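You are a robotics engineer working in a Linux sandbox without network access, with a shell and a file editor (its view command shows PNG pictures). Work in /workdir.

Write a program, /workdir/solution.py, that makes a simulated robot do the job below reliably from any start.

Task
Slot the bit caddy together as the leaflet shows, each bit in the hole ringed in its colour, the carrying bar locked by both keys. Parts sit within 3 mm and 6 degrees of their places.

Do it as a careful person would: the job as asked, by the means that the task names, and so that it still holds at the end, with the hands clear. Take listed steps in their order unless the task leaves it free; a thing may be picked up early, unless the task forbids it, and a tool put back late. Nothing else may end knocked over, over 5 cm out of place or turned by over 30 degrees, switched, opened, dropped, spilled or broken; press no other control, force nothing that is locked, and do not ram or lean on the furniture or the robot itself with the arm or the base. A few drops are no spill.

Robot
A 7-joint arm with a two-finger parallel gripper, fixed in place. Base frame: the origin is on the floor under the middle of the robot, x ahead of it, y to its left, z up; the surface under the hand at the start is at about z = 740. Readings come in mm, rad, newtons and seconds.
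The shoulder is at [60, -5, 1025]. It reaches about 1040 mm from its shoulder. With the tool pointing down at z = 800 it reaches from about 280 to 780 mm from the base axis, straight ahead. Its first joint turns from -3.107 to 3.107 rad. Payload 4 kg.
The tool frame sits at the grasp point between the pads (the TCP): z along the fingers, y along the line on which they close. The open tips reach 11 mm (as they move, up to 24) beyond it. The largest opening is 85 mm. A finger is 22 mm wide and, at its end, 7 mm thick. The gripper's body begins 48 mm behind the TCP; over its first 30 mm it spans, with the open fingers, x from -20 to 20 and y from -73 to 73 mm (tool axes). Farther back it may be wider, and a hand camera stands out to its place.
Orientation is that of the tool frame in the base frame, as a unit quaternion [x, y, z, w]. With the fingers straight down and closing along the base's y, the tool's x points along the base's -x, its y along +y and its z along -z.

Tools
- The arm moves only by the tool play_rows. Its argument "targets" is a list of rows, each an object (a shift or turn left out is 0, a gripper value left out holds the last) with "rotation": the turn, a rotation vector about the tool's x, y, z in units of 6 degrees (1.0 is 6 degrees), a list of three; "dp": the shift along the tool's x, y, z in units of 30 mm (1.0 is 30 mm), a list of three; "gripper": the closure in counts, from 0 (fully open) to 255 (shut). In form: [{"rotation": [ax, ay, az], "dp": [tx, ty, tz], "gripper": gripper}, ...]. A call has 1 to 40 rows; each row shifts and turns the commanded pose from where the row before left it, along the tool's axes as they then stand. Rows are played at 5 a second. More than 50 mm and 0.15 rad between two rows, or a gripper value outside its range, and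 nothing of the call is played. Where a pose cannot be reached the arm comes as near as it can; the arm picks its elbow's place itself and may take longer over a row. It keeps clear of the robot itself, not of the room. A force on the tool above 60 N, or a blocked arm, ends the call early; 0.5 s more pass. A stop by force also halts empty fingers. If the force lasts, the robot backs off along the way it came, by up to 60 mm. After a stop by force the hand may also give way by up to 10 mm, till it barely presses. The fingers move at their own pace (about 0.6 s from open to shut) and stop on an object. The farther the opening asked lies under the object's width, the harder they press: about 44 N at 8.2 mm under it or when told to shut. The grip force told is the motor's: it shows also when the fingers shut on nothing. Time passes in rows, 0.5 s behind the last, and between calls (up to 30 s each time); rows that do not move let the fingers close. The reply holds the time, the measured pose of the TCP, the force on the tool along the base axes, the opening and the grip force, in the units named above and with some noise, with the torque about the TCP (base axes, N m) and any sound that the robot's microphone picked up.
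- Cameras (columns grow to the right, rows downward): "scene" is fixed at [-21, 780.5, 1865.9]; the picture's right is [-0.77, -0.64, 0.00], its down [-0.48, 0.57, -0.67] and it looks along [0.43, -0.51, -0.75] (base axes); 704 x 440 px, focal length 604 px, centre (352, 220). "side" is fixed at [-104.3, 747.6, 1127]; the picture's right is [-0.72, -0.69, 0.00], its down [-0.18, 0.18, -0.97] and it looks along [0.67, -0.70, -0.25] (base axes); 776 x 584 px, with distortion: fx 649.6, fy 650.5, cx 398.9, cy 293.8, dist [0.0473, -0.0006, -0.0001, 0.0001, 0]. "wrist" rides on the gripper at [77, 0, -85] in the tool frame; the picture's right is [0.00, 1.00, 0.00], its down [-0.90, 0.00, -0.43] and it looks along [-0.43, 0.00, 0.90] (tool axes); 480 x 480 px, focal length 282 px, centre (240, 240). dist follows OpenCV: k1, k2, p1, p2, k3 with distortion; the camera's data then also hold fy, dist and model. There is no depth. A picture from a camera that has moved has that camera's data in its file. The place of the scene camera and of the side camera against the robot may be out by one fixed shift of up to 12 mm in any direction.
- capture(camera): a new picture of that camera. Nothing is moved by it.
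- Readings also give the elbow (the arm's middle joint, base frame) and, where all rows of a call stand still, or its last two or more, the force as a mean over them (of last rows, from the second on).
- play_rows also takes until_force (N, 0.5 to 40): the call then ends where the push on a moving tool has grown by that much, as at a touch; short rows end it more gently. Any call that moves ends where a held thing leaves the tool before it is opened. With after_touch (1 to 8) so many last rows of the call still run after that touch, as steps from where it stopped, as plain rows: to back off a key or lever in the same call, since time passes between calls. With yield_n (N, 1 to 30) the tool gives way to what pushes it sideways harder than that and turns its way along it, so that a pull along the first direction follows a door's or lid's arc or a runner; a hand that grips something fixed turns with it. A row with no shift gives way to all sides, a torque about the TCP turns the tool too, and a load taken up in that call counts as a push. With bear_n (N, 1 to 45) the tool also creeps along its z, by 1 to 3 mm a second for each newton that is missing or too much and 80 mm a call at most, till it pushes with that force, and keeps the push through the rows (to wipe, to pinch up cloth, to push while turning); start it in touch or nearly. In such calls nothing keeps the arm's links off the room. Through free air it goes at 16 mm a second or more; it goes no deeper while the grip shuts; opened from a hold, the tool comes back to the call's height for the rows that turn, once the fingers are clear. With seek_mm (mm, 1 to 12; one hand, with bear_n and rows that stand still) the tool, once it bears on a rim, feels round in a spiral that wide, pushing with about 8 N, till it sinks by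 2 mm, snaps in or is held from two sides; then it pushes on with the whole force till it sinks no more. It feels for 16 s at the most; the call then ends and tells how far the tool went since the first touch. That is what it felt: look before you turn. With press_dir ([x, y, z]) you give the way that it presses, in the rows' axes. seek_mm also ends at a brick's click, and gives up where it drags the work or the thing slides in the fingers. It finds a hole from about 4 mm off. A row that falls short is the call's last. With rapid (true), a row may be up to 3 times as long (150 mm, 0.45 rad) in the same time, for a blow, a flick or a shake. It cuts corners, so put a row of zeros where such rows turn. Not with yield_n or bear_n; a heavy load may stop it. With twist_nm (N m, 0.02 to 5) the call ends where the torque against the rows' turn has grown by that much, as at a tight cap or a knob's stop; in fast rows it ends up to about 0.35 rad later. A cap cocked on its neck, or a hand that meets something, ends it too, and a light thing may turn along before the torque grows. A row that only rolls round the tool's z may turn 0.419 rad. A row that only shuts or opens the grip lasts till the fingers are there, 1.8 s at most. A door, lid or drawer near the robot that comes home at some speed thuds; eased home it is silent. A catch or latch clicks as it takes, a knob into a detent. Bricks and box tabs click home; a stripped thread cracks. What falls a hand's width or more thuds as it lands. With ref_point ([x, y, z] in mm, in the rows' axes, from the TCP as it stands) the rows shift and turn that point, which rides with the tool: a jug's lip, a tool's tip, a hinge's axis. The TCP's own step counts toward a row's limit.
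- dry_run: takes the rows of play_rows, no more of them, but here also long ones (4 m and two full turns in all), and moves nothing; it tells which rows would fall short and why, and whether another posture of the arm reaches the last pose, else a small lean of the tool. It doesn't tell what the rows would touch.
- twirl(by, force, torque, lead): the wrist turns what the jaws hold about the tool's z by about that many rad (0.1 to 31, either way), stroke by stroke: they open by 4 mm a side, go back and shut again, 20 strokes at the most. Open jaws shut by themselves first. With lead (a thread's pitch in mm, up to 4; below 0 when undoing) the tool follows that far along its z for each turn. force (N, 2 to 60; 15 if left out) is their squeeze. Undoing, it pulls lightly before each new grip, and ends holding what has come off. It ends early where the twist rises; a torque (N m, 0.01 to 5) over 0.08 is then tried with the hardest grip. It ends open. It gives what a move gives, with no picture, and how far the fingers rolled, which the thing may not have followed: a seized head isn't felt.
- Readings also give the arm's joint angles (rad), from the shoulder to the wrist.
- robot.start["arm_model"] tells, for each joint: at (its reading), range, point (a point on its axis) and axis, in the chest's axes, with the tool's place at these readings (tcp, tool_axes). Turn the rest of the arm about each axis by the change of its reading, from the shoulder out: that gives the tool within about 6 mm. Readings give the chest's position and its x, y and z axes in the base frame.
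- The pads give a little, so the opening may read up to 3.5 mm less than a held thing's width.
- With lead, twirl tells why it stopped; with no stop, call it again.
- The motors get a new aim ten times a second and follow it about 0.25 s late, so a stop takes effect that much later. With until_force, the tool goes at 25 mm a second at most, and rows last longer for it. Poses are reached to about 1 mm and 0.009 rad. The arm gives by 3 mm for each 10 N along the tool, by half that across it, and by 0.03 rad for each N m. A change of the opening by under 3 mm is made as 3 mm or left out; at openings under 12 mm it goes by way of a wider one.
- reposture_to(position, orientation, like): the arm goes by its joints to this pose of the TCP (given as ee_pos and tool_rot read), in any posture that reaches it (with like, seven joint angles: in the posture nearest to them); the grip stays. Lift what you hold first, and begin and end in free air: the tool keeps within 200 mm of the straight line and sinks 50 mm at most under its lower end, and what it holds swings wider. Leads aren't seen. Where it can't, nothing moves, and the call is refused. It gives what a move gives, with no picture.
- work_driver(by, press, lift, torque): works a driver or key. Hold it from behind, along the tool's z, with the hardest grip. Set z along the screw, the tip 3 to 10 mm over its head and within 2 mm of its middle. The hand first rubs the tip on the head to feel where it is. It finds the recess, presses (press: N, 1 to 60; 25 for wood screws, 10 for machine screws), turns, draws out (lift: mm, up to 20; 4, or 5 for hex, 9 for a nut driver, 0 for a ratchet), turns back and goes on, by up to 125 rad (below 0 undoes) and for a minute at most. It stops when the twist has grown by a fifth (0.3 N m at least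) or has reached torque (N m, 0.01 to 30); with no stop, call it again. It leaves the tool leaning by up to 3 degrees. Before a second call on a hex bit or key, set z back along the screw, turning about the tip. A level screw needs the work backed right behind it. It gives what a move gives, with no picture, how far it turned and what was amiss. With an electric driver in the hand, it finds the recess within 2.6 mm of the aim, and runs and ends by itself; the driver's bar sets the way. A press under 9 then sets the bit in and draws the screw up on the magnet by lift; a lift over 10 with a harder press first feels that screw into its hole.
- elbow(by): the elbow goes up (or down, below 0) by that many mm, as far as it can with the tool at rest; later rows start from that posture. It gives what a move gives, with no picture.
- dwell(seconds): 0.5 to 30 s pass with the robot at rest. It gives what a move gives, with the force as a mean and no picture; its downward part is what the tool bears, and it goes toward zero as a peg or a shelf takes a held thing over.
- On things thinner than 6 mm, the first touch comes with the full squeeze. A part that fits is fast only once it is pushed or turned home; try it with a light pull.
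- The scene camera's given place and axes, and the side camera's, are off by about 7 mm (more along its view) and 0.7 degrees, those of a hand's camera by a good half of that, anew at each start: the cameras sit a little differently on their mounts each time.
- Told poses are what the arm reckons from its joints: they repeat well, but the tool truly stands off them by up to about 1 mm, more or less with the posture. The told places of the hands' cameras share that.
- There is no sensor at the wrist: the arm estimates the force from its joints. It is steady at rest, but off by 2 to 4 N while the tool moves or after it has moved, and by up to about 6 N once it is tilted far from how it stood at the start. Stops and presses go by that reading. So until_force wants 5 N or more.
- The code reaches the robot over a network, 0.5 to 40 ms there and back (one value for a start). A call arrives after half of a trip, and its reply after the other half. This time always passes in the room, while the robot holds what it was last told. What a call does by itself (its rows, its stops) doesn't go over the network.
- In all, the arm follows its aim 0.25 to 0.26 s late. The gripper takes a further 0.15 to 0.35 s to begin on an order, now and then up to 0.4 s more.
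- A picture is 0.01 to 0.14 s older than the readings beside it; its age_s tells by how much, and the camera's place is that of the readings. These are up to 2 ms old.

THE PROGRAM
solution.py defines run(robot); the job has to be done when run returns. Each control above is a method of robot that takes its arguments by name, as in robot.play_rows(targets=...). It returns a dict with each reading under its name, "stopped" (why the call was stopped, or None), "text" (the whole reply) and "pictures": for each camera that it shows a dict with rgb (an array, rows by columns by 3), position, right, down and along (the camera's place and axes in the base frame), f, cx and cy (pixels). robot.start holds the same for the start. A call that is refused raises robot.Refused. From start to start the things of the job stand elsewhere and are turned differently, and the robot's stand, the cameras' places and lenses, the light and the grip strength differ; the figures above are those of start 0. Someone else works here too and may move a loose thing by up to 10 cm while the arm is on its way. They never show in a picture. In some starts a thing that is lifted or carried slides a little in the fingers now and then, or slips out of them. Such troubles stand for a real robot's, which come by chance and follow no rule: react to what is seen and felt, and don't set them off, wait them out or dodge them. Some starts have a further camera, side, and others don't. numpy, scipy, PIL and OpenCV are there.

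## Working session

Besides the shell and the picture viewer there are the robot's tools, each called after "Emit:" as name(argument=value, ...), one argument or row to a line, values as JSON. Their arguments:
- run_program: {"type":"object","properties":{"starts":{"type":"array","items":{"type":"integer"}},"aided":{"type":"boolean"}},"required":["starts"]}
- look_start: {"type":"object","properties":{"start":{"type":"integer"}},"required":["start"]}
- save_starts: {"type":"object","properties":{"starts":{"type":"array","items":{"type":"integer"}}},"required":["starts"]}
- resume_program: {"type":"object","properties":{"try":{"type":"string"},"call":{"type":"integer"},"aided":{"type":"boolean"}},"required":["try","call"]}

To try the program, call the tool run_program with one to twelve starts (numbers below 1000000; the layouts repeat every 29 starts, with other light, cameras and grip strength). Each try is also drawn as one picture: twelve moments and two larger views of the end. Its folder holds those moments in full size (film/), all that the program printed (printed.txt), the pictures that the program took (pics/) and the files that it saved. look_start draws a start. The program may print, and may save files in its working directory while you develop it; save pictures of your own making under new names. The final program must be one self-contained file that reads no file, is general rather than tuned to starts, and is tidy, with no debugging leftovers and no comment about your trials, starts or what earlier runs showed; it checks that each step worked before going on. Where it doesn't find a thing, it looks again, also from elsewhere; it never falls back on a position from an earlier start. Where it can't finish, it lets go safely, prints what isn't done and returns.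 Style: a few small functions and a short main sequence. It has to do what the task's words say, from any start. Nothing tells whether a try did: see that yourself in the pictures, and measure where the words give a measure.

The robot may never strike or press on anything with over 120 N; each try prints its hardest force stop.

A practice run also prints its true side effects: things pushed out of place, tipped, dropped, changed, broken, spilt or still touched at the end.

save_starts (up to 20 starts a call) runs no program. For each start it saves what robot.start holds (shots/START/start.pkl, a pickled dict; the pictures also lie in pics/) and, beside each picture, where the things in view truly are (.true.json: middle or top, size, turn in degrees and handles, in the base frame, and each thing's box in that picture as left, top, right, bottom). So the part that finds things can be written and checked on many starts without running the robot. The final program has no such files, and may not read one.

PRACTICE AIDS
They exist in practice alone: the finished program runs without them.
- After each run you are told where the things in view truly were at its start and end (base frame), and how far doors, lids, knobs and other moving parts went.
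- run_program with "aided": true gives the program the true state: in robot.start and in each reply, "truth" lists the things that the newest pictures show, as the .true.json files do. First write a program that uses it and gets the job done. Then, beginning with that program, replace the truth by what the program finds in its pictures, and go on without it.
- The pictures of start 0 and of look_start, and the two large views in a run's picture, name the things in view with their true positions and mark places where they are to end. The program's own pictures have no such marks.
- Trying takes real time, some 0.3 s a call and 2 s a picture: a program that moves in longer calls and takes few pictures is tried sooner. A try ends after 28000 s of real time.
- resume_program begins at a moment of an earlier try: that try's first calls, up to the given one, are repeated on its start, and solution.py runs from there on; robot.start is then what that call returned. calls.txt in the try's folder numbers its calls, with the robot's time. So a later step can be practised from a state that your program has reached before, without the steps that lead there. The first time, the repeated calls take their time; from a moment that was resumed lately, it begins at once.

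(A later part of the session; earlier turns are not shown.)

```bash
cd /workdir; cat src/30_arm.py src/35_plan.py
```

```text
# ---------------------------------------------------------------- the arm

SHOULDER, HAND_LENGTH = np.array([60., -5., 1025.]), 309
STRETCH, PLAY = 727, 450      # the wrist's longest reach from the shoulder, and how much it can draw in
CAMERA = np.array([76.9, 0., -84.6])


class Arm:
    """The robot, moved and read in the plate's frame."""

    def __init__(self, robot):
        self.robot = robot
        self.base = np.eye(4)      # the robot's base
        self.mount = np.eye(4)     # the wrist camera against its told pose
        self.white = None          # the tones of the plate in that camera's pictures
        self.offsets = []          # that pose against the hand's readings, in the base frame
        self.read(robot.start)
        self.aim = self.pose       # the commanded pose

    def read(self, reply):
        hand = pose(reply['ee_pos'], Rotation.from_quat(reply['tool_rot']).as_rotvec(degrees=True))
        self.pose, self.width, self.reply = self.base @ hand, reply['width'], reply

    def rebase(self, origin):
        """From now on, poses count from this origin."""
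        self.base, self.pose, self.aim = (inv(origin) @ T for T in (self.base, self.pose, self.aim))

    def overreach(self, hand):
        return norm(apply(hand, -HAND_LENGTH * UP) - apply(self.base, SHOULDER)) - STRETCH

    def drawn_in(self, hand):
        """The pose, shifted towards the robot as far as it takes to reach it."""
        while self.overreach(hand) > 1:
            inward = apply(self.base, SHOULDER) - apply(hand, -HAND_LENGTH * UP)
            hand = moved(hand, 2 * unit(inward * (1, 1, 0)))
        return hand

    def split(self, hand):
        """A pose as place, lean, heading and the heading's bearing from the shoulder; the last joint
        keeps in range while the heading stays within half a turn of that bearing."""
        lean = swing(-UP, hand[:3, 2])
        level = pose(turn=-lean) @ hand
        out = hand[:3, 3] - apply(self.base, SHOULDER)
        bearing, heading = np.degrees(np.arctan2([out[1], level[1, 0]], [out[0], level[0, 0]]))
        return np.r_[hand[:3, 3], lean[:2], bearing + (heading - bearing + 180) % 360 - 180, bearing]

    def strain(self, hand):
        """How awkward a pose is for the arm."""
        reach, (*_, heading, bearing) = self.overreach(hand), self.split(hand)
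        if not -PLAY < reach < 0:
            return np.inf
        return (max(reach + 45, 0) / 25) ** 2 + (max(-350 - reach, 0) / 50) ** 2 + (abs(heading - bearing) / 125) ** 6

    def between(self, start, end, step):
        """Poses on the straight way."""
        a, b = self.split(start)[:6], self.split(end)[:6]
        n = int(np.ceil(max(norm((b - a)[:3]) / step, norm((b - a)[3:]) / min(7, step), 1)))
        return [pose(s[:3], (*s[3:5], 0)) @ hand_at((0, 0, 0), s[5]) for s in np.linspace(a, b, n + 1)[1:]]

    def route(self, goal, height):
        """The corners of a way at some height; the hand hangs plumb on it if it would else fold the arm too far."""
        corners = [moved(T, (height - T[2, 3]) * UP) for T in (self.aim, goal)]
        if min(map(self.overreach, self.between(*corners, 15))) < -PLAY:
            corners[1:1] = [hand_at(T[:3, 3], self.split(T)[5]) for T in corners]
        return corners

    def play(self, way, opening=None, **options):
        """Plays one row for each pose; tells whether all were played without a stop."""
        for i in range(0, len(way), 40):
            chain = [self.aim] + way[i:i + 40]
            rows = [{'dp': list(T[:3, 3] / 30), 'rotation': list(turn_of(T) / 6)}
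                    for T in (inv(a) @ b for a, b in zip(chain, chain[1:]))]
            if opening is not None:
                rows[0]['gripper'] = int(np.clip(round((85.3 - opening) * 3), 0, 255))
            self.read(self.robot.play_rows(targets=rows, **options))
            self.aim = chain[-1]
            if self.reply['stopped'] or norm((self.pose - self.aim)[:3, 3]) > 8:
                self.aim = self.stop_on(chain)
                return False
        return True

    def stop_on(self, chain):
        """The commanded pose after an early end: on the rows' line, as far as the hand got."""
        stops = []
        for a, b in zip(chain, chain[1:]):
            line, step = (b - a)[:3, 3], inv(a) @ b
            share = np.clip((self.pose - a)[:3, 3] @ line / (line @ line + 1e-9), 0, 1)
            stops.append(a @ pose(share * step[:3, 3], share * turn_of(step)))
        stop = min(stops, key=lambda T: norm((T - self.pose)[:3, 3]) + norm(turn_of(inv(T) @ self.pose)))
        return stop if norm((stop - self.pose)[:3, 3]) < 4 else self.pose

    def go(self, *goals, step=42, **options):
        """Moves through the goals in straight lines, pausing at each corner."""
        way = []
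        for goal in goals:
            way += way[-1:] + self.between(way[-1] if way else self.aim, goal, step)
        return self.play([self.drawn_in(T) for T in way], **options)

    def grip(self, opening):
        self.play([self.aim] * 2, opening)

    def unwind(self, place):
        """Goes by the joints to a place high in free air, in the plain posture: hand down, elbow up, no joint wound."""
        place = apply(inv(self.base), place)
        bearing = np.arctan2(*(place - SHOULDER)[1::-1])
        hand = hand_at(place, np.degrees(bearing))
        self.read(self.robot.reposture_to(position=list(place), like=[bearing, .5, 0, 1.2, 0, 1.4, 0],
                                          orientation=list(Rotation.from_matrix(hand[:3, :3]).as_quat())))
        self.aim = self.base @ hand

    def trim(self):
        """In free air, lets the commanded pose follow a lasting offset of the measured one."""
        error = inv(self.aim) @ self.pose
        self.aim = self.aim @ pose(.3 * error[:3, 3], .3 * turn_of(error))

    def look(self):
        view = View(self.robot.capture(camera='wrist')['pictures']['wrist'], self.pose, self.width, self.white)
        self.offsets.append(view.eye - apply(inv(self.base) @ self.pose, CAMERA))
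        view.told = self.base @ moved(view.told, -np.mean(self.offsets, axis=0))
        view.camera = view.told @ self.mount
        return view


def eye_at(place, heading=0, lean=25):
    """The hand's pose that puts its camera at this place; at a lean of 25 it looks straight down."""
    return hand_at(place, heading, lean) @ pose(-CAMERA)


# ---------------------------------------------------------------- planning

HOVER = 45      # how far the open hand stands back from a grip
Plan = namedtuple('Plan', 'cost grip spin seat')


def clearance(things, hands, opening, load=None):
    """The least gap between the things and the hand at these poses, with the points of a load in it."""
    points = hand_shape(round(opening)).skin
    points = apply(np.array(hands), points if load is None else np.vstack([points, load])).reshape(-1, 3)
    gap, low, high = 99, points.min(0) - 15, points.max(0) + 15
    for thing in things:
        corners = apply(thing.pose, thing.shape.corners)
        least, most = corners.min(0), corners.max(0)
        if (least < high).all() and (most > low).all():
            near = ((points > least - 15) & (points < most + 15)).all(1)
            gap = min(gap, thing.distance(points[near]).min(initial=99))
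    return gap


def crowding(arm, things, grip, hand, seat):
    """How awkward it is to come to a pose with the open hand and to leave it with the part, or the reverse."""
    hover, drawn = backed(hand, HOVER), moved(hand, -(seat.depth + 5) * seat.way)
    gap = clearance(things, [hand], grip.width)
    if gap > .8:
        gap = min(gap, clearance(things, [hand, backed(hand, 20), hover, moved(hover, 50 * UP)], grip.opening),
                  clearance(things, [drawn, moved(drawn, 40 * UP)], grip.width))
    strain = max(arm.strain(hand), *(min(arm.strain(T), 10) for T in (hover, drawn)))
    return strain + (6 / gap ** 1.5 if gap > .8 else np.inf)


def tilt_cost(hand):
    return 12 * hand[2, 1] ** 2 + (1 + hand[2, 2]) ** 2 if hand[2, 2] < -.2 else np.inf


def lying_seats(arm, things, bit, block):
    """Free places on the mat around the block to lay a bit down on, turned so that it is easy to stand up
    from there and cannot roll far towards the bench's edge."""
    radius = bit.shape.radius
    lying = pose((0, 0, radius), (0, 90 - np.degrees((radius - SHANK) / HEAD), 0)) @ pose(-HEAD * UP)
    grip, seats = Grip(backed(hand_at((0, 0, 80), 0, 60), 21), 2 * radius + 24, 2 * radius, 0, SIDEWAYS), []
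    for u, v, yaw in product(range(-165, 166, 15), range(-140, 141, 20), range(0, 360, 30)):
        place = block.pose @ at(u, v, 0, yaw) @ lying
        body = apply(place, bit.shape.corners)
        room = min(*(MAT_SIZE - abs(body[:, :2]).max(0)),
                   *(thing.distance(body + 20 * UP * (thing.shape is BENCH)).min() for thing in things))
        if room > 12:
            risk = max(-60 - place[0, 3], 0) / 40
            seats.append(Seat(place, -UP, 0, 5 + 5 * bit.laid + 60 / room + risk + arm.strain(place @ grip.hand)))
    seats = [seat._replace(cost=seat.cost + crowding(arm, things, grip, seat.pose @ grip.hand, seat))
             for seat in sorted(seats, key=lambda seat: seat.cost)[:150]]
    return sorted(seats, key=lambda seat: seat.cost)[:16]


def blindness(things, hand, seat):
    """The cost of a hand's pose from which its camera cannot look down on a part that goes into its seat."""
    marks = seat.pose[:3, 3] - np.outer((seat.depth + 1, seat.depth + 15), seat.way)
    eye = apply(hand, CAMERA) - (seat.depth + seat.lead) * seat.way
    hidden = np.any([thing.hides(marks, eye, 1) for thing in things if thing.shape is not BENCH], axis=0)
    return 2 * hidden.mean() + 16 * max(.85 - unit(eye - marks[0])[2], 0)


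def best_plan(arm, things, part, grips, seats):
    """The easiest way to take a part to one of the seats."""
    order, queue = count(), []

    def offer(cost, *stage):
        if cost < 50:
            heappush(queue, (cost, next(order), stage))

    @lru_cache(None)
    def best_seat(i):
        best = (np.inf, None)
        for seat, spin in product(seats, part.spins):
            seat = seat._replace(pose=seat.pose @ at(yaw=spin))
            hand = seat.pose @ grips[i].hand
            cost = seat.cost + tilt_cost(hand)
            if cost + arm.strain(hand) < best[0] and seat.way @ hand[:3, 2] > 0:
                cost += crowding(arm, things, grips[i], hand, seat)
                if cost < best[0] and part.name in BITS and seat.depth:
                    cost += blindness(things, hand, seat)
                best = min(best, (cost, seat), key=lambda b: b[0])
        return best

    for (i, grip), spin in product(enumerate(grips), part.spins):
        hand = part.pose @ at(yaw=spin) @ grip.hand
        if hand[2, 2] < -.6:
            cost = grip.cost + tilt_cost(hand) + 3 * part.failures[grip.hand.tobytes()]
            offer(cost + arm.strain(hand), i, spin, cost, hand)
    while queue:
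        total, _, (i, spin, cost, hand) = heappop(queue)
        if hand is not None:
            offer(cost + crowding(arm, things, grips[i], hand, Seat(part.pose)), i, spin, cost, None)
        elif cost is not None:
            offer(total + best_seat(i)[0], i, spin, None, None)
        else:
            return Plan(total, grips[i], spin, best_seat(i)[1])
    return Plan(np.inf, None, None, None)
```

```bash
cd /workdir; cat src/40_job.py
```

```text
# ---------------------------------------------------------------- the workplace

LOOKOUTS = [(u, v, 300) for i, v in enumerate(range(450, -501, -190)) for u in (-90, 100)[::(-1) ** i]]


def around(place):
    """Four lookouts over a place."""
    return rectangle(50, 60, 270, (np.clip(place[0], -60, 110), place[1]))


class Workplace:
    """What is known of the things on the bench, and the moves and looks that find it out."""

    def __init__(self, robot):
        self.arm, self.parts = Arm(robot), kit_parts()
        self.gables, self.bits, (self.bar, *self.keys) = self.parts[:2], self.parts[8:16], self.parts[16:]
        self.bench, self.plate = Thing('bench', BENCH, at()), Thing('plate', PLATE, at())
        self.block, self.holder = Thing('block', BLOCK), Thing('key holder', KEY_HOLDER)
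        self.held = self.in_hand = self.grip = self.origin = None

    def things(self, but=None):
        return [thing for thing in (self.bench, self.plate, self.block, self.holder, *self.parts)
                if thing.pose is not None and thing is not but]

    def free_holes(self, bit):
        feet = [other.pose[:3, 3] for other in self.bits if other is not bit and not other.lost]
        return [hole for hole in apply(self.block.pose, BLOCK_HOLES) if all(norm(hole - foot) > 10 for foot in feet)]

    def look(self):
        if self.held:
            self.held.pose = self.arm.pose @ self.in_hand
        return self.arm.look()

    def clear_route(self, goal, opening):
        """The lowest way to a pose that clears everything, even if the load slides down."""
        arm, things = self.arm, self.things(self.held)
        load = self.held and np.vstack([apply(self.in_hand, self.held.shape.skin) - drop * T[2, :3]
                                        for drop, T in ((0, goal), (18, goal), (18, arm.aim))])
        for height in np.arange(max(arm.aim[2, 3], goal[2, 3]), 400, 15):
            route = arm.route(goal, height)
            way = route[:1] + [T for a, b in zip(route, route[1:]) for T in arm.between(a, b, 15)]
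            if all(clearance(things, [arm.drawn_in(T)], width, load) > 10
                   for T in way for width in {arm.width, opening}):
                break
        return route

    def travel(self, goal, opening=None):
        """Moves to a pose over the things; if a joint comes to its end, starts afresh from the plain posture."""
        arm = self.arm
        for _ in range(2):
            route = self.clear_route(goal, arm.width if opening is None else opening)
            if opening is not None and abs(opening - arm.width) > 15:
                arm.go(route[0])
                arm.grip(opening)
            if arm.go(*route, goal, step=30 if self.held else 42, opening=opening):
                return arm.trim()
            if arm.reply['stopped']:
                break
            self.unwind()
        raise Trouble('the arm was stopped on its way')

    def unwind(self):
        arm = self.arm
        arm.go(arm.route(arm.aim, max(arm.aim[2, 3], 250))[0])
        arm.unwind(np.array([-50, np.clip(arm.aim[1, 3], -300, 300), 330]))

    def find_plate(self):
        """Finds the plate in the scene's picture, then from above it, and makes it the origin."""
        arm = self.arm
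        arm.unwind(arm.aim[:3, 3])
        for side in (1, -1, 1, -1):
            for camera in ('scene', 'wrist'):
                score, place = spot_plate(arm.robot.capture(camera=camera)['pictures'][camera], 740 - TABLE)
                log('plate', camera, score, vec(place))
                if score < .6:
                    break
                arm.rebase(arm.base @ place)
                arm.go(eye_at((0, 0, 320), 0, 15), opening=85)
            else:
                if self.calibrate(side):
                    return
            arm.go(arm.base @ hand_at((400, 250 * side, 1050)), opening=85)
        raise Trouble('the base plate is not to be seen')

    def calibrate(self, side):
        """Measures the plate exactly, by sight and touch, and with it how the camera sits on the hand."""
        arm, views = self.arm, []
        for eye in (eye_at((0, -90, 250), -90, 0), eye_at((0, -60, 270)), eye_at((0, 60, 270)),
                    eye_at((0, 90, 250), 90, 0), eye_at((60, 0, 170), 0, 0)):
            arm.go(eye)
            views.append(arm.look())

        def put(x):
            arm.mount = pose(x[:3], x[3:6])
            self.plate.pose = at(x[6], x[7], top, x[8])
            for view, slack in zip(views, x[9:].reshape(-1, 6)):
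                view.camera = view.told @ arm.mount @ pose(slack[:3], slack[3:])

        def matches():
            spread = [6] * 3 + [.6] * 3 + [10, 10, 3] + ([.3] * 3 + [.04] * 3) * len(views)
            support = adjust(views, self.plate, [], put, spread, (16, 10, 6, 3, 2, 2))
            log('calibration', support, top, vec(arm.mount), vec(self.plate.pose), np.mean(arm.offsets, 0))
            return support > .8

        top = 0
        if not matches():
            return False
        above = self.plate.pose @ hand_at((-55 * side, 0, 45))
        arm.go(above)
        arm.grip(0)
        arm.go(moved(above, -35 * UP), step=2, until_force=7)
        top = arm.pose[2, 3] - reach_of_tips(0)
        arm.go(moved(above, 20 * UP))
        if abs(top) > 6 or not matches():
            return False
        mat = views[1].pixels(apply(self.plate.pose, box((-110, -100, 100, 110), range(-100, 101, 10), (MAT,))))
        arm.white = tones_of(np.median(views[1].colours(mat), axis=0) / BACKDROPS['mat'])
        arm.rebase(self.plate.pose)
        self.plate.pose = at()
        return True

    def survey(self, lookouts):
        views = []
        for place in lookouts:
            self.travel(eye_at(place), 85)
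            views.append(self.look())
        return views

    def spot(self, thing, views, lenience=0, feet=(MAT,)):
        """Puts a thing where some pictures most likely show it, and tells whether that is sure."""
        if thing in self.bits:
            space = np.mgrid[-184:300:4, -640:500:4, TABLE + 6:86:4].astype('f4').reshape(3, -1).T
            holes = self.free_holes(thing) + [thing.seats[0].pose[:3, 3]]
            support = spot_bit(views, thing, self.things(thing), space, holes)
            for hole in holes:
                if support and norm(thing.middle - hole - thing.shape.middle) < 5 and thing.pose[2, 2] > .97:
                    thing.pose = pose(hole)
        else:
            support = spot_wood(views, thing, self.things(thing), np.add(feet, 10 * (thing is self.bar)))
        thing.lost = support + lenience < (.55 if thing in self.bits else .6 if len(feet) == 1 else .72)
        log('  spot', thing.name, round(support, 2), thing.pose is not None and (vec(thing.pose)[:3], thing.pose[:3, 2].round(2), vec(thing.pose)[5]))
        return not thing.lost

    def take_stock(self):
        """Finds the block and the parts, the biggest first."""
        views = self.survey(LOOKOUTS)
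        if not self.spot(self.block, views):
            self.find(self.block)
        for part in sorted(self.parts, key=lambda part: (part in self.bits, -np.ptp(part.shape.corners[:, 0]))):
            self.spot(part, views)
        for part in self.parts:
            if part.lost:
                self.find(part)
        self.holder.pose = moved(self.keys[0].pose, (self.keys[1].pose - self.keys[0].pose)[:3, 3] / 2)

    def find(self, thing):
        """Looks again for a thing, by turns around its likeliest place and everywhere from new lookouts."""
        for i, shift in enumerate((None, (30, 60, -30), None, (-30, -60, -30), None)):
            if shift or thing.pose is not None:
                lookouts = np.add(LOOKOUTS, shift) if shift else around(thing.middle)
                if self.spot(thing, self.survey(lookouts), .035 * i, range(TABLE, WINDOW, 6)):
                    return
        raise Trouble(f'the {thing.name} is not to be seen')

    def measure(self, part, views, scale):
        """Refines a part's pose from close pictures, of which the last must show it clearly."""
        others = self.things(part)
        support = fit(views, part, others, scale * part.doubt)
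        last = fit(views[-1:], part, others, np.zeros(6))
        log('  measured', part.name, round(support, 2), round(last, 2), vec(part.pose)[:3], part.pose[:3, 2].round(2))
        if support < (.45 if part in self.bits else .55) or last < .35:
            raise Trouble(f'the {part.name} is not where it was')

    def inspect(self, part, hand):
        """Measures a part from three sides of the hand's pose for it; returns the pictures."""
        views = []
        for shift in ((0, 40, 0), (-60, 0, 0), (0, -40, 0)):
            for back in range(HOVER + 30, 200, 20):
                goal = backed(hand, back) @ pose(shift)
                if clearance(self.things(), [goal], 85) > 12:
                    break
            self.travel(goal, 85)
            views.append(self.look())
        if part in self.bits and not part.stands:
            near = apply(part.pose, CROWN * UP) + np.mgrid[-18:19:3, -18:19:3, -18:19:3].reshape(3, -1).T
            log('  respot', spot_bit(views, part, self.things(part), near))
            self.measure(part, views, .7)
        else:
            self.measure(part, views, 2)
        return views

    def sits(self, part, seat, views):
        """Looks for a part in its seat and on the way into it; tells whether it is in."""
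        guesses = [(1 - out / 150, moved(seat.pose, -out * seat.way)) for out in range(0, 21, 5)]
        support = best_fit(views, part, self.things(), guesses, (1, 1, 1.5, .5, .5, .3), enough=.85)
        log('  sits', round(support, 2), vec(inv(seat.pose) @ part.pose))
        miss, part.lost = apply(seat.pose, part.shape.middle) - part.middle, support < .65
        return not part.lost and norm(miss) < 4.5 and miss @ seat.way < 2.3


# ---------------------------------------------------------------- the job

class Job(Workplace):
    """Taking parts and putting them in."""

    def plan(self, part, grips, seats):
        arm, things = self.arm, self.things(part)
        plan = best_plan(arm, things, part, grips, seats)
        if part in self.bits and not part.stands and plan.cost > 9:
            lying = best_plan(arm, things, part, grips, lying_seats(arm, things, part, self.block))
            plan = min(plan, lying, key=lambda plan: plan.cost)
        if not plan.grip:
            raise Trouble(f'there is no room to take the {part.name}')
        log('  plan', round(plan.cost, 1), 'w', plan.grip.width, vec(plan.grip.hand)[:3], plan.grip.hand[:3, 2].round(2), 'src', arm.split(part.pose @ at(yaw=plan.spin) @ plan.grip.hand).round(), 'dst', arm.split(plan.seat.pose @ plan.grip.hand).round(), plan.seat.depth)
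        self.grip = plan.grip
        return plan

    def pick(self, part, grips, seats, lift=32):
        """Looks at a part closely and takes it; returns the seat that it is to go to."""
        arm, plan = self.arm, self.plan(part, grips, seats)
        views = self.inspect(part, part.pose @ at(yaw=plan.spin) @ plan.grip.hand)
        plan = self.plan(part, grips, seats)
        part.pose, grip = part.pose @ at(yaw=plan.spin), plan.grip
        self.travel(backed(part.pose @ grip.hand, HOVER), grip.opening)
        self.measure(part, views + [self.look()], .7)
        hand = (upright(part.pose) if part.stands and lift else part.pose) @ grip.hand
        if not arm.go(backed(hand, 35), hand, step=5, until_force=8):
            raise Trouble(f'the fingers met something at the {part.name}')
        arm.grip(0)
        if not grip.width - 4.5 < arm.width < grip.width + 1.5:
            raise Trouble(f'the fingers missed the {part.name}')
        miss = inv(arm.pose) @ part.pose @ grip.hand
        self.in_hand = pose(miss[:3, 3] * (1, 0, 1), turn_of(miss) * (0, 1, 0)) @ inv(grip.hand)
        self.held = part
        self.origin = Seat(part.pose, -UP, (24 if part in self.bits else 15) * (part.stands and part is not self.bar))
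        arm.go(moved(arm.aim, lift * UP), step=8)
        return plan.seat

    def check_grip(self, view, floor):
        """Measures how the held part has turned or slid in the fingers; its foot may rest at the height floor."""
        part, hand = self.held, self.arm.pose
        start = hand @ self.in_hand
        frame = at(*apply(hand, 15 * UP), np.degrees(np.arctan2(-hand[0, 1], hand[1, 1])))
        falls = [unit(UP + share * start[:3, :3] @ self.origin.pose[2, :3])
                 for share in ((0, 1, 99) if self.grip.play is SIDEWAYS else (0,))]
        guesses = [(0 * UP, 0, 1)] + [(drop * fall, -.1, 1) for drop in range(4, 29, 4) for fall in falls]
        if floor is not None:
            guesses.insert(0, ((start[2, 3] - floor) * UP, .05, .1))
        best = (.65, start)
        for slide, bonus, doubt in guesses:
            if best[0] < .88:
                part.pose = moved(start, -slide)
                support = fit([view], part, self.things(), np.multiply(self.grip.play, (1, 1, doubt, 1, 1, 1)), frame)
                best = max(best, (support + bonus, part.pose), key=lambda found: found[0])
        part.pose = best[1]
        log('  in hand', round(best[0], 2), vec(inv(frame) @ part.pose @ inv(start) @ frame), floor)
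        if self.grip.play is FIRM:
            _, aside, rise = (inv(frame) @ part.pose @ inv(start) @ frame)[:3, 3]
            part.pose = moved(start, frame[:3, :3] @ (0, aside, (rise + 2) * (rise < -3.5)))
        self.in_hand = inv(hand) @ part.pose

    def sight(self, place, host, floor=None):
        """Measures the held part and the host of its seat in one picture; returns the goal, which has this place
        in the host, as seen from here. The part's foot may rest at the height floor over the goal."""
        if self.arm.width < self.grip.width - 5:
            raise Trouble(f'the {self.held.name} slipped out')
        view, seen, goal = self.look(), Thing(host.name, host.shape, host.pose), host.pose @ place
        slides = host is self.bar
        support = fit([view], seen, self.things(host), (.7, 2 if slides else .7, .5, 0, 0, .15), pose(goal[:3, 3]))
        log('  host', round(support, 2), (seen.pose @ place - goal)[:3, 3].round(2))
        if support > .6:
            goal = seen.pose @ place
            if slides:
                host.pose = seen.pose
        self.check_grip(view, floor and goal[2, 3] + floor)
        return goal

    def enter(self, seat, host):
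        """Feels the held part into the opening of its seat; returns the seat's pose as it was found."""
        arm, (goal, way, depth, *_) = self.arm, seat
        forward, sway = way @ goal[:3, :3], unit(np.cross(arm.pose[:3, 1], way))
        tip = forward * (self.held.shape.corners @ forward).max()
        gently = self.grip.play in (SIDEWAYS, BALANCED) or host is self.bar
        place, hinge = inv(host.pose) @ goal, np.inf if self.origin.way[2] else 224
        grid = np.array(list(product(np.arange(-6, 6.1, .2), np.arange(-4, 4.1, .2))))
        offsets = grid @ [sway, np.cross(way, sway)]
        prior = 1 / (1 + (norm(grid / (.6 + self.grip.play[4] / 5, .65), axis=1)) ** 2) ** 2
        rim, tried = (goal - arm.pose @ self.in_hand)[:3, 3] @ way - 3, []
        for peck in range(28):
            if peck in (0, 1, 5, 12, 20) or host is self.bar:
                seen = self.sight(place, host, depth if peck and way[2] else None)
            if peck:
                tried.append((inv(host.pose) @ arm.pose, .9))
            centre, belief = apply(seen, tip), prior.copy()
            for hand, doubt in tried:
                misses = np.cross(centre + offsets - apply(host.pose @ hand @ self.in_hand, tip), way)
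                belief *= 1 - doubt * np.exp(-(norm(misses, axis=1) / .65) ** 4)
            offset = offsets[belief.argmax()]
            trial = pose(centre + offset, np.degrees(np.cross(way, offset)) / hinge) @ moved(seen, -centre)
            hand = trial @ inv(self.in_hand)
            if hand[:3, 2] @ (goal @ self.grip.hand)[:3, 2] < .94 or hand[2, 2] > 0:
                raise Trouble(f'the {self.held.name} has turned in the fingers')
            arm.go(moved(hand, -way * (max(rim, depth) + 3)), step=10)
            arm.trim()
            arm.go(moved(hand, -way * (depth - 10)), step=1.2 if gently else 2, until_force=7 if gently else 12)
            rim = (hand - arm.pose)[:3, 3] @ way
            if rim < depth - 7:
                log('  pecks', peck + 1, offset.round(1))
                return trial
            tried.append((inv(host.pose) @ hand, .3))
        raise Trouble(f'the {self.held.name} does not go in')

    def slide_to(self, goal, force, step):
        """Moves the held part to a pose, unless something pushes back twice."""
        for _ in range(2):
            if self.arm.go(goal @ inv(self.in_hand), step=step, until_force=force):
                break

    def insert(self, seat, host):
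        """Brings the held part to a seat and pushes it home."""
        arm, way = self.arm, seat.way
        hover = moved(seat.pose @ inv(self.in_hand), -(seat.depth + seat.lead) * way)
        if self.origin.way[2]:
            self.travel(seat.swerve @ hover)
        if norm(arm.aim - hover) > 2 or norm(turn_of(seat.swerve)):
            arm.go(hover, step=4, until_force=20)
        try:
            goal = self.enter(seat, host) if seat.depth else self.sight(inv(host.pose) @ seat.pose, host)
        except Trouble:
            arm.go(moved(arm.aim, (hover - arm.aim)[:3, 3] @ way * way), hover, step=8)
            raise
        if not way[2]:
            self.slide_to(goal, 10, 5)
        elif seat.depth:
            arm.go(moved(goal @ inv(self.in_hand), 4 * way), step=3, until_force=12)
        else:
            self.slide_to(moved(goal, 1.5 * way), 8, 2)
        log('  left', round((goal - arm.pose @ self.in_hand)[:3, 3] @ way, 1))

    def let_go(self):
        arm = self.arm
        self.held.pose, self.held = arm.pose @ self.in_hand, None
        arm.grip(self.grip.opening)
        arm.go(backed(arm.aim, HOVER), step=15)

    def pat(self, part, seat):
        """Pushes a part that has been let go the rest of its way down with the shut fingertips."""
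        hand = seat.pose @ self.grip.hand
        gap = apply(seat.pose, part.shape.corners)[:, 2].max() - apply(hand, hand_shape(0).corners)[:, 2].min()
        self.travel(moved(hand, (gap + 30) * UP), 0)
        self.arm.go(moved(hand, (gap - 3) * UP), step=3, until_force=15)
        self.arm.go(moved(hand, (gap + 30) * UP), step=10)

    def recover(self, part):
        """Gets the hand empty and clear after a mishap, putting back what it still holds."""
        arm = self.arm
        if self.held and arm.width > self.grip.width - 5:
            try:
                self.insert(self.origin, self.block if part in self.bits else self.plate)
            except Trouble:
                self.slide_to(moved(arm.aim @ self.in_hand, -60 * UP), 8, 3)
            self.let_go()
            part.lost = not self.sits(part, self.origin, [self.look()])
        else:
            self.held, part.lost = None, True
            arm.grip(arm.width + 8)
            arm.go(backed(arm.aim, HOVER), step=15)
        part.failures[self.grip and self.grip.hand.tobytes()] += 1

    def confirm(self, part, seat):
        """Lets go and checks that the part sits in the caddy, patting it down if it does not."""
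        self.let_go()
        part.home = self.sits(part, seat, [self.look()])
        if not part.home:
            if seat.way[2]:
                self.pat(part, seat)
            part.home = self.sits(part, seat, self.survey(around(seat.pose[:3, 3])))
        if not part.home:
            print(f'The {part.name} does not sit yet.')
        else:
            part.pose = moved(seat.pose, (part.pose - seat.pose)[:3, 3] * (1, 1, 0) * (part is self.bar))

    def stand_up(self, bit):
        """Puts a loose bit into a free hole of the block, or else lays it where that will be easier."""
        loose = [other.middle for other in self.bits if other is not bit and not other.lost and not other.stands]
        seats = [Seat(pose(hole), -UP, 24, sum(max(100 - norm(hole - place), 0) for place in loose) / 25)
                 for hole in self.free_holes(bit)]
        seat = self.pick(bit, side_grips(bit) + bit.grips, seats)
        self.insert(seat, self.block)
        self.let_go()
        bit.laid += not seat.depth
        bit.lost = not self.sits(bit, seat, [self.look()])

    def slot(self, part):
        """Takes a board or a standing bit to its place in the caddy."""
        seat = self.pick(part, part.grips, part.seats)
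        self.insert(seat, self.plate)
        self.confirm(part, seat)

    def thread(self, bar):
        """Pushes the bar through one gable till it balances there or, taken between the gables, through the other."""
        if abs(bar.middle[2] - WINDOW - 9) > 12:
            seat = self.pick(bar, bar.grips, bar.seats)
            self.insert(seat, self.gables[int(seat.way[1] < 0)])
            return self.let_go()
        way = np.array([0, -np.sign(bar.middle[1]), 0])
        seat = self.pick(bar, bar_grips(80), [Seat(at(0, 0, WINDOW, 90), way, 37.5)], lift=0)
        self.origin = Seat(moved(seat.pose, (0, bar.middle[1], 0)), way, 0)
        self.slide_to(self.origin.pose, 10, 2)
        self.insert(seat, self.gables[int(way[1] > 0)])
        self.confirm(bar, seat)
        for key, side in zip(self.keys, (1, -1)):
            key.seats = [key_seat(np.copysign(1, bar.middle[1]) * side)]

    def lock(self, key):
        """Puts a key through the bar; the first, at the end that stands out more, draws the bar to the middle."""
        arm, bar, goal = self.arm, self.bar, key.seats[0]
        seat = self.pick(key, key.grips, [goal._replace(pose=moved(goal.pose, bar.middle * (1, 1, 0)))])
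        self.insert(seat, bar)
        excess = (arm.pose @ self.in_hand - goal.pose)[1, 3]
        if key is self.keys[0] and excess * np.sign(goal.pose[1, 3]) > 0:
            arm.go(moved(arm.pose, 2 * UP))
            arm.go(moved(arm.aim, (0, -excess - .7 * np.sign(excess), 0)), step=1, until_force=10)
        bar.pose = moved(bar.pose, (0, -bar.middle[1], 0))
        self.confirm(key, seat._replace(pose=moved(seat.pose, (0, (goal.pose - seat.pose)[1, 3], 0))))

    def advance(self, part):
        """One try at a part's next move."""
        log('=====', part.name); STATE['tag'] = part.name.split()[0]
        move = {'bar': self.thread, 'key': self.lock}.get(part.name, self.slot if part.stands else self.stand_up)
        try:
            if self.arm.reply['joint angles'][5] < .2:
                self.unwind()
            move(part)
        except (Trouble, self.arm.robot.Refused) as trouble:
            print(f'Trying again: {trouble}.'); log('TROUBLE', trouble)
            self.recover(part)

    def persist(self, part, done, tries):
        """Works on a part until done(part) holds; tells whether it does."""
        for left in range(tries, -1, -1):
            if part.lost:
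                self.find(part)
            if done(part) or not left:
                return done(part)
            self.advance(part)

    def stand_up_bits(self):
        """Stands the loose bits in the block, the uppermost first, before the caddy is in the way."""
        for _ in range(2):
            for bit in sorted(self.bits, key=lambda bit: np.inf if bit.lost else -bit.middle[2]):
                self.persist(bit, lambda bit: bit.stands, 3)

    def assemble(self, part):
        if not self.persist(part, lambda part: part.home, 7):
            raise Trouble(f'the {part.name} could not be put in')


def run(robot):
    job = Job(robot)
    try:
        job.find_plate()
        job.take_stock()
        job.stand_up_bits()
        for part in job.parts:
            job.assemble(part)
        print('The caddy is complete.')
    except (Trouble, robot.Refused) as trouble:
        print(f'Stopped: {trouble}. Not in place:', ', '.join(part.name for part in job.parts if not part.home))
    job.arm.go(moved(job.arm.aim, 60 * UP))
```

```bash
cd /workdir; cat dev/hooks.py dev/t3.py build.sh dev/sm.sh dev/sec.sh
```

```text
# ================= development hooks =================
import pickle, time, traceback
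np.set_printoptions(suppress=True, linewidth=220)
LOG = open('log.txt', 'w', buffering=1)
def log(*a): print(*a, file=LOG)
def fmt(T): return f"{T[:3, 3].round(1)}"
def vec(T): return np.r_[T[:3, 3], turn_of(T)].round(2)
STATE = {'n': 0, 'tag': '', 'truth': {}, 'job': None}
_play = Arm.play
def play(self, poses, opening=None, **o):
    ok = _play(self, poses, opening, **o); r = self.reply; e = self.pose @ inv(poses[-1])
    log(f" {r['time']:.1f} n{len(poses)} {fmt(self.pose)} e{(self.pose - poses[-1])[:3, 3].round(1)}{turn_of(e).round(1)} F{np.round(self.base[:3,:3] @ r['wrist_force'], 0)} w{r['width']}",
        f"q{np.round(r['joint angles'], 1)}" if len(poses) > 8 and not o else '', o or '', (r['stopped'] or '')[:(38 if 'as was asked' in (r['stopped'] or '') else 200)], r.get('sound') or '', [l for l in r['text'].split('\n') if 'out of reach' in l] or '')
    note_truth(self, r.get('truth'))
    return ok
def note_truth(arm, truth):
    job = STATE['job']; STATE['last'] = truth or STATE.get('last')
    if not job or job.arm.white is None: return
    for t in truth or []:
        c = np.array(t['centre'], float); seen = STATE['truth'].setdefault(t['name'], [])
        if not any(norm(c - o) < 2.5 for o in seen):
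            p = apply(arm.base, c); held = job.held and norm(p - arm.pose[:3, 3]) < 90 and job.held.name.split()[-1] in t['name']
            if held: log('   T held', t['name'], apply(inv(arm.pose), p).round(1), t['tilt'])
            else:
                if STATE['tag'] not in ('cal', 'survey'): log('   T NEW', t['name'], p.round(), t['yaw'], t['tilt'])
                seen.append(c)
Arm.play = play
_look = Arm.look
def look(self):
    cap = self.robot.capture
    box_ = {}
    class R:
        def capture(s, camera): box_['r'] = cap(camera=camera); return box_['r']
    robot, self.robot = self.robot, R()
    try: v = _look(self)
    finally: self.robot = robot
    STATE['n'] += 1; job = STATE['job']; truth = box_['r'].get('truth')
    name = f"v{STATE['n']:03d}_{STATE['tag']}"
    pickle.dump({'pic': box_['r']['pictures']['wrist'], 'hand': self.pose, 'w': self.width, 'base': self.base, 'mount': self.mount, 'white': self.white, 'truth': truth,
                 'things': [(t.name, t.pose) for t in job.things()] if job else [], 'held': job and job.held and (job.held.name, job.in_hand)}, open(name + '.pkl', 'wb'))
    log('  look', name); note_truth(self, truth)
    return v
Arm.look = look
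_init = Job.__init__
def init(self, robot): _init(self, robot); STATE['job'] = self
Job.__init__ = init

_stock = Job.take_stock
NOM=[at(-55,370,MAT),at(-55,425,MAT),at(133,0,MAT,90),at(70,310,MAT,90),at(130,310,MAT,90),at(-55,209,MAT),at(-55,262,MAT),at(-55,315,MAT)]+[None]*8+[at(-133,0,-14,90),at(-105,-250,MAT),at(-105,-320,MAT)]
def take_stock(self):
    STATE['tag'] = 'survey'; _stock(self); bad = []
    for p in self.parts:
        if p in self.bits:
            c = STATE['truth'].get(p.name + ' boring bit')
            e = 99 if p.lost else norm(apply(p.pose, 43.5 * UP) - apply(self.arm.base, c[-1])) if c else -1
        else: e = 99 if p.lost else min(norm((p.pose - T)[:3, 3]) for q, T in zip(self.parts, NOM) if q.name == p.name)
        if e > 4: bad.append(f'{p.name} {e:.0f}')
    log('STOCK', bad)
    if bad: print('STOCK', bad)
    if any(b.split()[0] not in BITS for b in bad):
        for p, T in zip(self.parts, NOM):
            if T is not None: p.pose, p.lost = T, False
        self.holder.pose = at(-105, -285, MAT)
Job.take_stock = take_stock
_run = run
def run(robot):
    STATE['tag'] = 'cal'
    try: _run(robot)
    except Exception: log(traceback.format_exc()); print('crash', traceback.format_exc()[-300:])
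#!/bin/bash
cd /workdir
if [ "$1" = final ]; then cat src/*.py > solution.py; else cat src/*.py dev/hooks.py ${1:+dev/$1.py} > solution.py; fi
cat src/*.py > dev/core.py
python -m py_compile solution.py && wc -l solution.py
#!/bin/bash
# sm.sh RUNDIR : one line per part with anything unusual (all if 2nd arg)
python - "$@" <<'P'
import sys,re
for d in sys.argv[1:]:
    L=open(f'/workdir/runs/{d}/log.txt').read().split('=====')
    out=[]
    st=[l for l in L[0].split('\n') if l.startswith('STOCK')]
    for sec in L[1:]:
        lines=sec.split('\n'); name=lines[0].strip()[:6]; s=''
        for l in lines[1:]:
            t=l.split()
            if not t: continue
            if t[0]=='pecks' and (int(t[1])>2): s+=f' p{t[1]}'
            if t[0]=='left' and abs(float(t[1]))>1.6: s+=f' L{t[1]}'
            if t[0]=='sits':
                v=[float(x) for x in re.findall(r'-?\d+\.?\d*',l)]
                if v[0]<.8 or max(map(abs,v[1:4]))>1.6: s+=f' s{v[0]}({v[1]:.0f},{v[2]:.0f},{v[3]:.0f})'
            if t[0]=='TROUBLE': s+=' !'+' '.join(t[1:])[:34]
            if t[0]=='spot': s+=f' spot{t[2]}'
            if t[0]=='plan' and ('bar' in name or t[3]=='14'): s+=f' w{t[3]}' if f' w{t[3]}' not in s else ''
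        if s: out.append(name+':'+s)
    t=re.findall(r'\n (\d+)\.\d n',L[-1])
    print(d,*st,len(L)-1,'moves',t[-1:] ,'|',' | '.join(out))
P
#!/bin/bash
# sec.sh RUNDIR NAME NTH [from-pattern] : the log of a part's nth move, without travel lines
python - "$@" <<'P'
import sys,re
d,name,n=sys.argv[1:4]; pat=sys.argv[4] if len(sys.argv)>4 else None; N=int(sys.argv[5]) if len(sys.argv)>5 else 40
S=[s for s in open(f'/workdir/runs/{d}/log.txt').read().split('=====')[1:] if s.split('\n')[0].strip().startswith(name)][int(n)]
L=S.split('\n')
if pat: L=L[max(0,[i for i,l in enumerate(L) if re.search(pat,l)][0]-1):]
out=[];last=None
for l in L:
    if re.search(r' w8[45]\.\d',l) and 'stopped' not in l: continue
    if l.startswith('   T held'):
        if out: out[-1]+=' T'+l[l.index('['):]
        continue
    l=re.sub(r'\]\[[^\]]*\] F','] F',l); l=re.sub(r' +',' ',l).replace("{'until_force': ",'U').replace('}','').replace('the force on the to','').replace('np.float64','').replace('array','').replace('[ ','[')
    if l.startswith(' look') and out: out[-1]+=' '+l.split()[1][:4]; continue
    out.append(l[:150])
print('\n'.join(out[:N]))
P
```

```bash
cd /workdir; cat dev/slides.py | head -40; python dev/slides.py $(cd runs; ls -d 014_* 015_* 016_*) 2>&1 | cut -c1-260 | head -60; cat dev/off.py
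```

```text
import sys,re,glob,numpy as np
for d in sorted(sum((glob.glob(f'/workdir/runs/{r}_start*') for r in sys.argv[1:]),[])):
    try: L=open(d+'/log.txt').read().split('=====')[1:]
    except: continue
    out=[];n=0
    for k,sec in enumerate(L):
        lines=sec.split('\n'); name=lines[0].strip()[:6]; prev=None; call=''; first=True; i=0
        for l in lines:
            if re.match(r' \d+\.\d n',l):
                call=l
                if 'left the t' in l and "until" not in l: out.append(f'#{k}{name}:OUT')
            if l.startswith('   T held') and name.split()[-1][:4] in l:
                m=re.search(r'\[(.*)\] (\d+)',l); v=np.array([float(x) for x in m.group(1).split()]); t=int(m.group(2)); i+=1
                if first: n+=1; first=False
                if prev is not None and np.linalg.norm(v-prev)>3.5 and 'until' not in call and i<5 and ' w0.0' not in call: out.append(f'#{k}{name}@{i}:{np.linalg.norm(v-prev):.0f}({t-pt:+d})')
                prev,pt=v,t
    if out or n>8: print(d.split('/')[-1],n,*out)
import sys; sys.path.insert(0,'/workdir/dev')
from core import *
import pickle,glob,time
np.set_printoptions(suppress=True, linewidth=220)
def vec(T): return np.r_[T[:3, 3], turn_of(T)].round(2)
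@lru_cache(None)
def white_of(D):
    d=pickle.load(open(sorted(glob.glob(D+'/v*_survey.pkl'))[0],'rb')); c=load(sorted(glob.glob(D+'/v*_cal.pkl'))[-4],d['base'],d['mount'])
    return tones_of(np.median(c.colours(c.pixels(box((-110, -100, 100, 110), range(-100, 101, 10), (MAT,)))),axis=0)/BACKDROPS['mat'])
def load(f,base=None,mount=None):
    d=pickle.load(open(glob.glob(f+'*.pkl')[0] if not f.endswith('pkl') else f,'rb'))
    if 'hand' in d:
        b=d['base'] if base is None else base; hand=b@inv(d['base'])@d['hand']
    else:
        b=base; T=np.eye(4); T[:3,:3]=d['R']; T[:3,3]=d['p']; hand=b@T
    v=View(d['pic'],hand,d.get('w',85),d.get('white') if d.get('white') is not None else None if '_cal' in f else white_of(f.rsplit('/',1)[0])); v.told=b@v.told; v.camera=v.told@(d['mount'] if mount is None else mount); v.d=d
    return v
def calib(views,shape=None):
    plate=Thing('plate',shape or PLATE); out={}
    def put(x):
        out['m']=pose(x[:3],x[3:6]); plate.pose=at(x[6],x[7],0,x[8]); out['x']=x
        for view,slack in zip(views,x[9:].reshape(-1,6)): view.camera=view.told@out['m']@pose(slack[:3],slack[3:])
    s=adjust(views,plate,[],put,[6]*3+[.6]*3+[10,10,3]+([.3]*3+[.04]*3)*len(views),(16,10,6,3,2,2))
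    return s,plate.pose,out['m'],out['x'][9:].reshape(-1,6)
def draw(v,things,others=(),scale=3,crop=None,gamma=.7,pad=25):
    im=cv2.resize((255*(v.rgb/255)**gamma).astype(np.uint8),None,fx=scale,fy=scale,interpolation=cv2.INTER_CUBIC); allp=[]
    for t in things:
        P,n=v.outline(t,others); px=v.pixels(apply(t.pose,P)); allp.append(px)
        if not len(P): continue
        f,ok=v.match(px,n,2); good=ok&(abs(((f-px)*n).sum(1))<.8)
        for (x,y),g in zip(px,good): cv2.circle(im,(int((x+.5)*scale),int((y+.5)*scale)),1,(0,255,255) if g else (255,0,255),-1)
    allp=np.vstack(allp)
    if crop is None and len(allp): lo=np.clip(allp.min(0)-pad,0,480).astype(int); hi=np.clip(allp.max(0)+pad,0,480).astype(int); crop=(*lo,*hi)
    if crop: im=im[int(crop[1]*scale):int(crop[3]*scale),int(crop[0]*scale):int(crop[2]*scale)]
    return im[::-1,::-1]
def tile(ims,out='/tmp/a.png',width=1600):
    rows=[[]]
    for i in ims:
        if sum(j.shape[1]+3 for j in rows[-1])+i.shape[1]>width and rows[-1]: rows.append([])
        rows[-1].append(i)
    R=[np.hstack([np.pad(i,((0,max(j.shape[0] for j in r)-i.shape[0]+3),(0,3),(0,0))) for i in r]) for r in rows]
    w=max(r.shape[1] for r in R); cv2.imwrite(out,np.vstack([np.pad(r,((0,0),(0,w-r.shape[1]),(0,0))) for r in R])[:,:,::-1])
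SH={'gab':GABLE,'tra':TENONED_RAIL,'ten':TENONED_RAIL,'rai':SIDE_RAIL,'sid':SIDE_RAIL,'div':DIVIDER,'bar':BAR,'key':KEY,'pla':PLATE,'ben':BENCH,'blo':BLOCK}
def world(v): return [Thing(n,SH.get(n[:3]) if n.split()[0] not in BITS else BitShape(BITS[n.split()[0]][0]),p) for n,p in v.d['things']]
def get10(n):
    D='/workdir/runs/010_start0/'; base,M=pickle.load(open(D+'cal.pk','rb')); f=glob.glob(D+f'v{n:03d}*.pkl')[0]
    v=load(f,base,M); W=world(v); t=[w for w in W if w.name==f.split('_')[-2]][0]
    if v.d['held']: t.pose=v.hand.pose@v.d['held'][1]
    return v,t,W
def get(s,n,run='011'):
    f=glob.glob(f'/workdir/runs/{run}_start{s}/v{n:03d}*.pkl')[0]; v=load(f); W=world(v); t=None
    if v.d['held']:
        T=v.hand.pose@v.d['held'][1]; t=min([w for w in W if w.name==v.d['held'][0]],key=lambda w:norm((w.pose-T)[:3,3])); t.pose=T
    return v,t,W
```

```bash
cd /workdir; dev/sm.sh $(cd runs; ls -d 016_*); grep -h -o "the held thing[^.]*\|left the[^.]*\|slipped[^.]*" runs/01[456]_*/log.txt | sort | uniq -c
```

```text
016_start290 STOCK [] 27 moves ['1270'] | blue: L-2.6 s0.55(1,-3,16) spot0.63 | blue: !the blue is not where it was spot0.62 | blue: !the blue is not where it was spot0.63 | green: w14 !the arm was stopped on its way spot0.72 | green: s0.86(2,0,1) | blue: p9 | gable: !the arm was stopped on its way L3.4 s0.91(5,-2,-1) spot0.82 | white: s0.75(1,-0,0) | bar: w20 | bar: w20
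016_start291 STOCK [] 27 moves ['1344'] | black: !the black is not where it was spot0.74 | green: !the green does not go in | side r: L2.1 | side r: L-2.0 | yellow: !the yellow is not where it was spot1.03 | white: s0.55(1,2,0) | bar: w20 | bar: w20
016_start292 STOCK [] 22 moves ['984'] | white: s0.53(0,-0,1) | bar: w20 | bar: w20 s1.0(0,-0,-2)
016_start294 STOCK [] 24 moves ['1080'] | yellow: L6.8 s0.37(-1,-1,20) s0.21(-0,0,12) spot0.73 | white: s0.47(1,-1,0) | bar: w20 | bar: w20 | key: s0.94(0,-2,1)
016_start295 STOCK [] 25 moves ['1192'] | divide: L-2.6 | orange: L10.5 s0.38(-1,0,1) s0.23(0,-0,6) spot0.76 | orange: L16.0 s0.77(-0,0,19) spot0.79 | yellow: L-2.0 | white: s0.47(0,0,0) | bar: w20 | bar: w20
016_start296 STOCK [] 27 moves ['1411'] | green: !the arm was stopped on its way spot0.65 | green: s0.48(1,4,-1) spot0.69 | green: p6 | orange: L8.9 s0.35(-0,1,11) s0.23(-0,0,5) spot0.44 spot0.55 | orange: !the fingers missed the orange spot0.57 | orange: !the fingers missed the orange spot0.55 spot0.66 | orange: L16.7 s0.65(-0,1,21) spot0.48 spot0.76 | white: s0.51(1,-0,1) | bar: w20 | bar: w20
016_start298 STOCK [] 23 moves ['1051'] | tenone: !the tenoned rail is not where it w spotrail | divide: L-1.8 | purple: s0.89(-2,-1,1) | white: s0.58(0,1,1) | bar: w20 | bar: w20
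016_start299 STOCK [] 29 moves ['1494'] | purple: s0.53(10,2,0) spot0.81 | purple: s0.88(2,-1,1) | blue: s0.94(2,-2,-0) | tenone: !the tenoned rail does not go in L3.8 s0.91(-3,1,2) | tenone: s0.93(-2,-0,-1) | side r: s0.91(0,-0,-2) | divide: p3 | yellow: L3.0 s0.45(-2,1,1) s0.23(1,0,3) spot0.73 | yellow: s0.66(-1,-1,1) | yellow: L3.6 s0.36(0,2,0) s0.26(1,0,4) spot0.71 | yellow: L3.6 | white: s0.57(-1,-0,1) | bar: w20 | bar: w20 | key: s0.94(-1,-2,1)
016_start301 STOCK [] 26 moves ['1407'] | green: w14 s0.62(0,1,-1) spot0.76 | gable: !the gable does not go in s0.53(-3,-0,-1) spot0.87 | side r: s0.91(1,1,-3) | divide: L-1.9 | red: L5.0 s0.61(-3,-1,23) s0.4(-2,0,11) spot0.68 | red: s0.76(-1,3,-1) | white: s0.48(1,-0,0) | bar: w20 | bar: w20 | key: s0.98(2,-0,-1)
016_start302 STOCK [] 26 moves ['1252'] | black: s0.9(2,0,-0) | black: L7.3 s0.26(1,0,15) spot0.74 | black: L-2.1 | side r: L2.1 | white: s0.53(1,-1,0) | bar: w20 | bar: w20
      1 slipped out
      5 the held thing left the tool; the commanded pose is now the measured one  
```

```bash
cd /workdir; python dev/slides.py 012 014 015 016 2>&1 | cut -c1-300; grep -l "left the t" runs/01[1-6]_*/log.txt
```

```text
012_start250 13
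014_start135 22
014_start235 22
014_start239 20
014_start242 10 #6divide:OUT #9divide:OUT
014_start249 29
014_start250 18
014_start252 23 #4blue@2:4(+0) #23bar:OUT
014_start253 20 #6gable@2:6(+1) #9side r@2:4(+1)
016_start290 21 #3green:OUT
016_start291 21 #9side r@2:5(+0)
016_start292 18
016_start294 20
016_start295 21
016_start296 20
016_start298 18
016_start299 25 #23yellow@2:5(+0)
016_start301 22
016_start302 22 #13divide@2:4(+4)
runs/014_start242/log.txt
runs/014_start252/log.txt
runs/016_start290/log.txt
```

```bash
cd /workdir; for f in $(grep -l "left the t" runs/01[1-6]_*/log.txt); do echo $f; grep -B3 -A2 "left the t" $f | grep -v "look\|measured [a-z]* [0-9]" | sed -e 's/  */ /g' -e 's/\]\[[^]]*\] F/] F/' -e 's/; the commanded pose is now the measured one//' | cut -c1-170; done | head -70
```

```text
runs/014_start242/log.txt
 304.3 n2 [-84.8 262.3 19.6] e[-0.1 0.2 -0.3] F[-2. -0. 1.] w8.6 
 305.6 n4 [-84.2 262.1 52.3] e[ 0.5 -0. 0.4] F[-0. 0. 0.] w8.6 
 T held cross divider [19.8 0.1 31.4] 0
 306.9 n23 [-85. 262.2 133.1] e[-55.6 318.2 49.7] F[-1. 1. 1.] w0.0 q[ 1. 0.5 0.3 1.8 0.2 0.6 -0.9] stopped in row 4: the held thing left the tool 
 T NEW cross divider [-80. 262. -3.] 0.0 0
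TROUBLE the arm was stopped on its way
--
 397.5 n2 [-84.7 315.2 20.4] e[-0.2 -0. 0.5] F[-1. 1. -0.] w8.6 
 398.8 n4 [-84.9 315.4 52. ] e[-0.4 0.2 0.1] F[-0. 1. 1.] w8.6 
 T held cross divider [19.8 0.5 33.3] 0
 402.6 n21 [-34.7 78. 204.2] e[ -5.2 22. 119.9] F[-1. 2. 1.] w0.0 q[ 0.8 0.3 0.6 1.9 -0.1 0.7 -0.1] stopped in row 16: the held thing left the tool 
 T NEW cross divider [-13. 130. 61.] 0.0 0
TROUBLE the arm was stopped on its way
runs/014_start252/log.txt
 T held blue boring bit [ 2.5 0.1 25.4] 9
 414.6 n1 [ 67.9 -199.9 64.9] e[-0.2 0.3 -0.4] F[-1. -2. 0.] w5.2 
 T held blue boring bit [-2. -0.9 57.1] 51
 415.0 n7 [ 68. -199.9 64.9] e[-0.1 0.3 12.6] F[-1. -2. 0.] w0.0 {'until_force': 7} stopped in row 1: the held thing left the tool 
 T NEW white boring bit [ 66. -282. 20.] -90.0 5
 T held blue boring bit [ 8.1 -2.8 77.9] 82
--
 1340.0 n110 [ -4.5 -384.1 120.4] e[ -3.9 -215.3 6. ] F[ 1. -2. -1.] w20.0 {'until_force': 7} stopped in row 6: the force on the too 
 1341.5 n5 [ -1.8 -419.8 111.6] e[ 0.7 -0. -0.6] F[ 0. -2. -1.] w20.0 
TROUBLE the bar does not go in
 1345.3 n22 [-132.6 -142.1 188.1] e[ 0.5 -1.2 160.9] F[ 1. -1. -0.] w0.0 q[-0.6 0.4 0.3 1.7 -0.3 1.3 -0.6] stopped in row 16: the held thing left the tool 
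 1349.8 n20 [-132.3 -142.7 128. ] e[ 0.3 -0.6 0.8] F[ 2. -2. 2.] w0.0 {'until_force': 8} 
 1351.3 n2 [-132.4 -142.6 127.9] e[ 0.2 -0.5 0.7] F[ 2. -2. 2.] w32.0 
runs/016_start290/log.txt
 303.3 n2 [ -31.7 -446.7 18.9] e[-0.2 -0.4 0.1] F[-2. -1. 4.] w14.0 
 304.6 n4 [ -31.3 -445.9 51.1] e[0.2 0.4 0.3] F[ 1. -0. -1.] w14.0 
 T held green boring bit [ -4.9 -36.7 32. ] 85
 306.9 n16 [ -68.5 -425.5 81.5] e[ 18.6 -10.2 41.7] F[2. 0. 2.] w0.0 q[-1.1 1. -0.8 1.2 0.7 1.3 -0.7] stopped in row 10: the held thing left the tool 
 T held green boring bit [-23.6 -62.8 58.6] 154
TROUBLE the arm was stopped on its way
```

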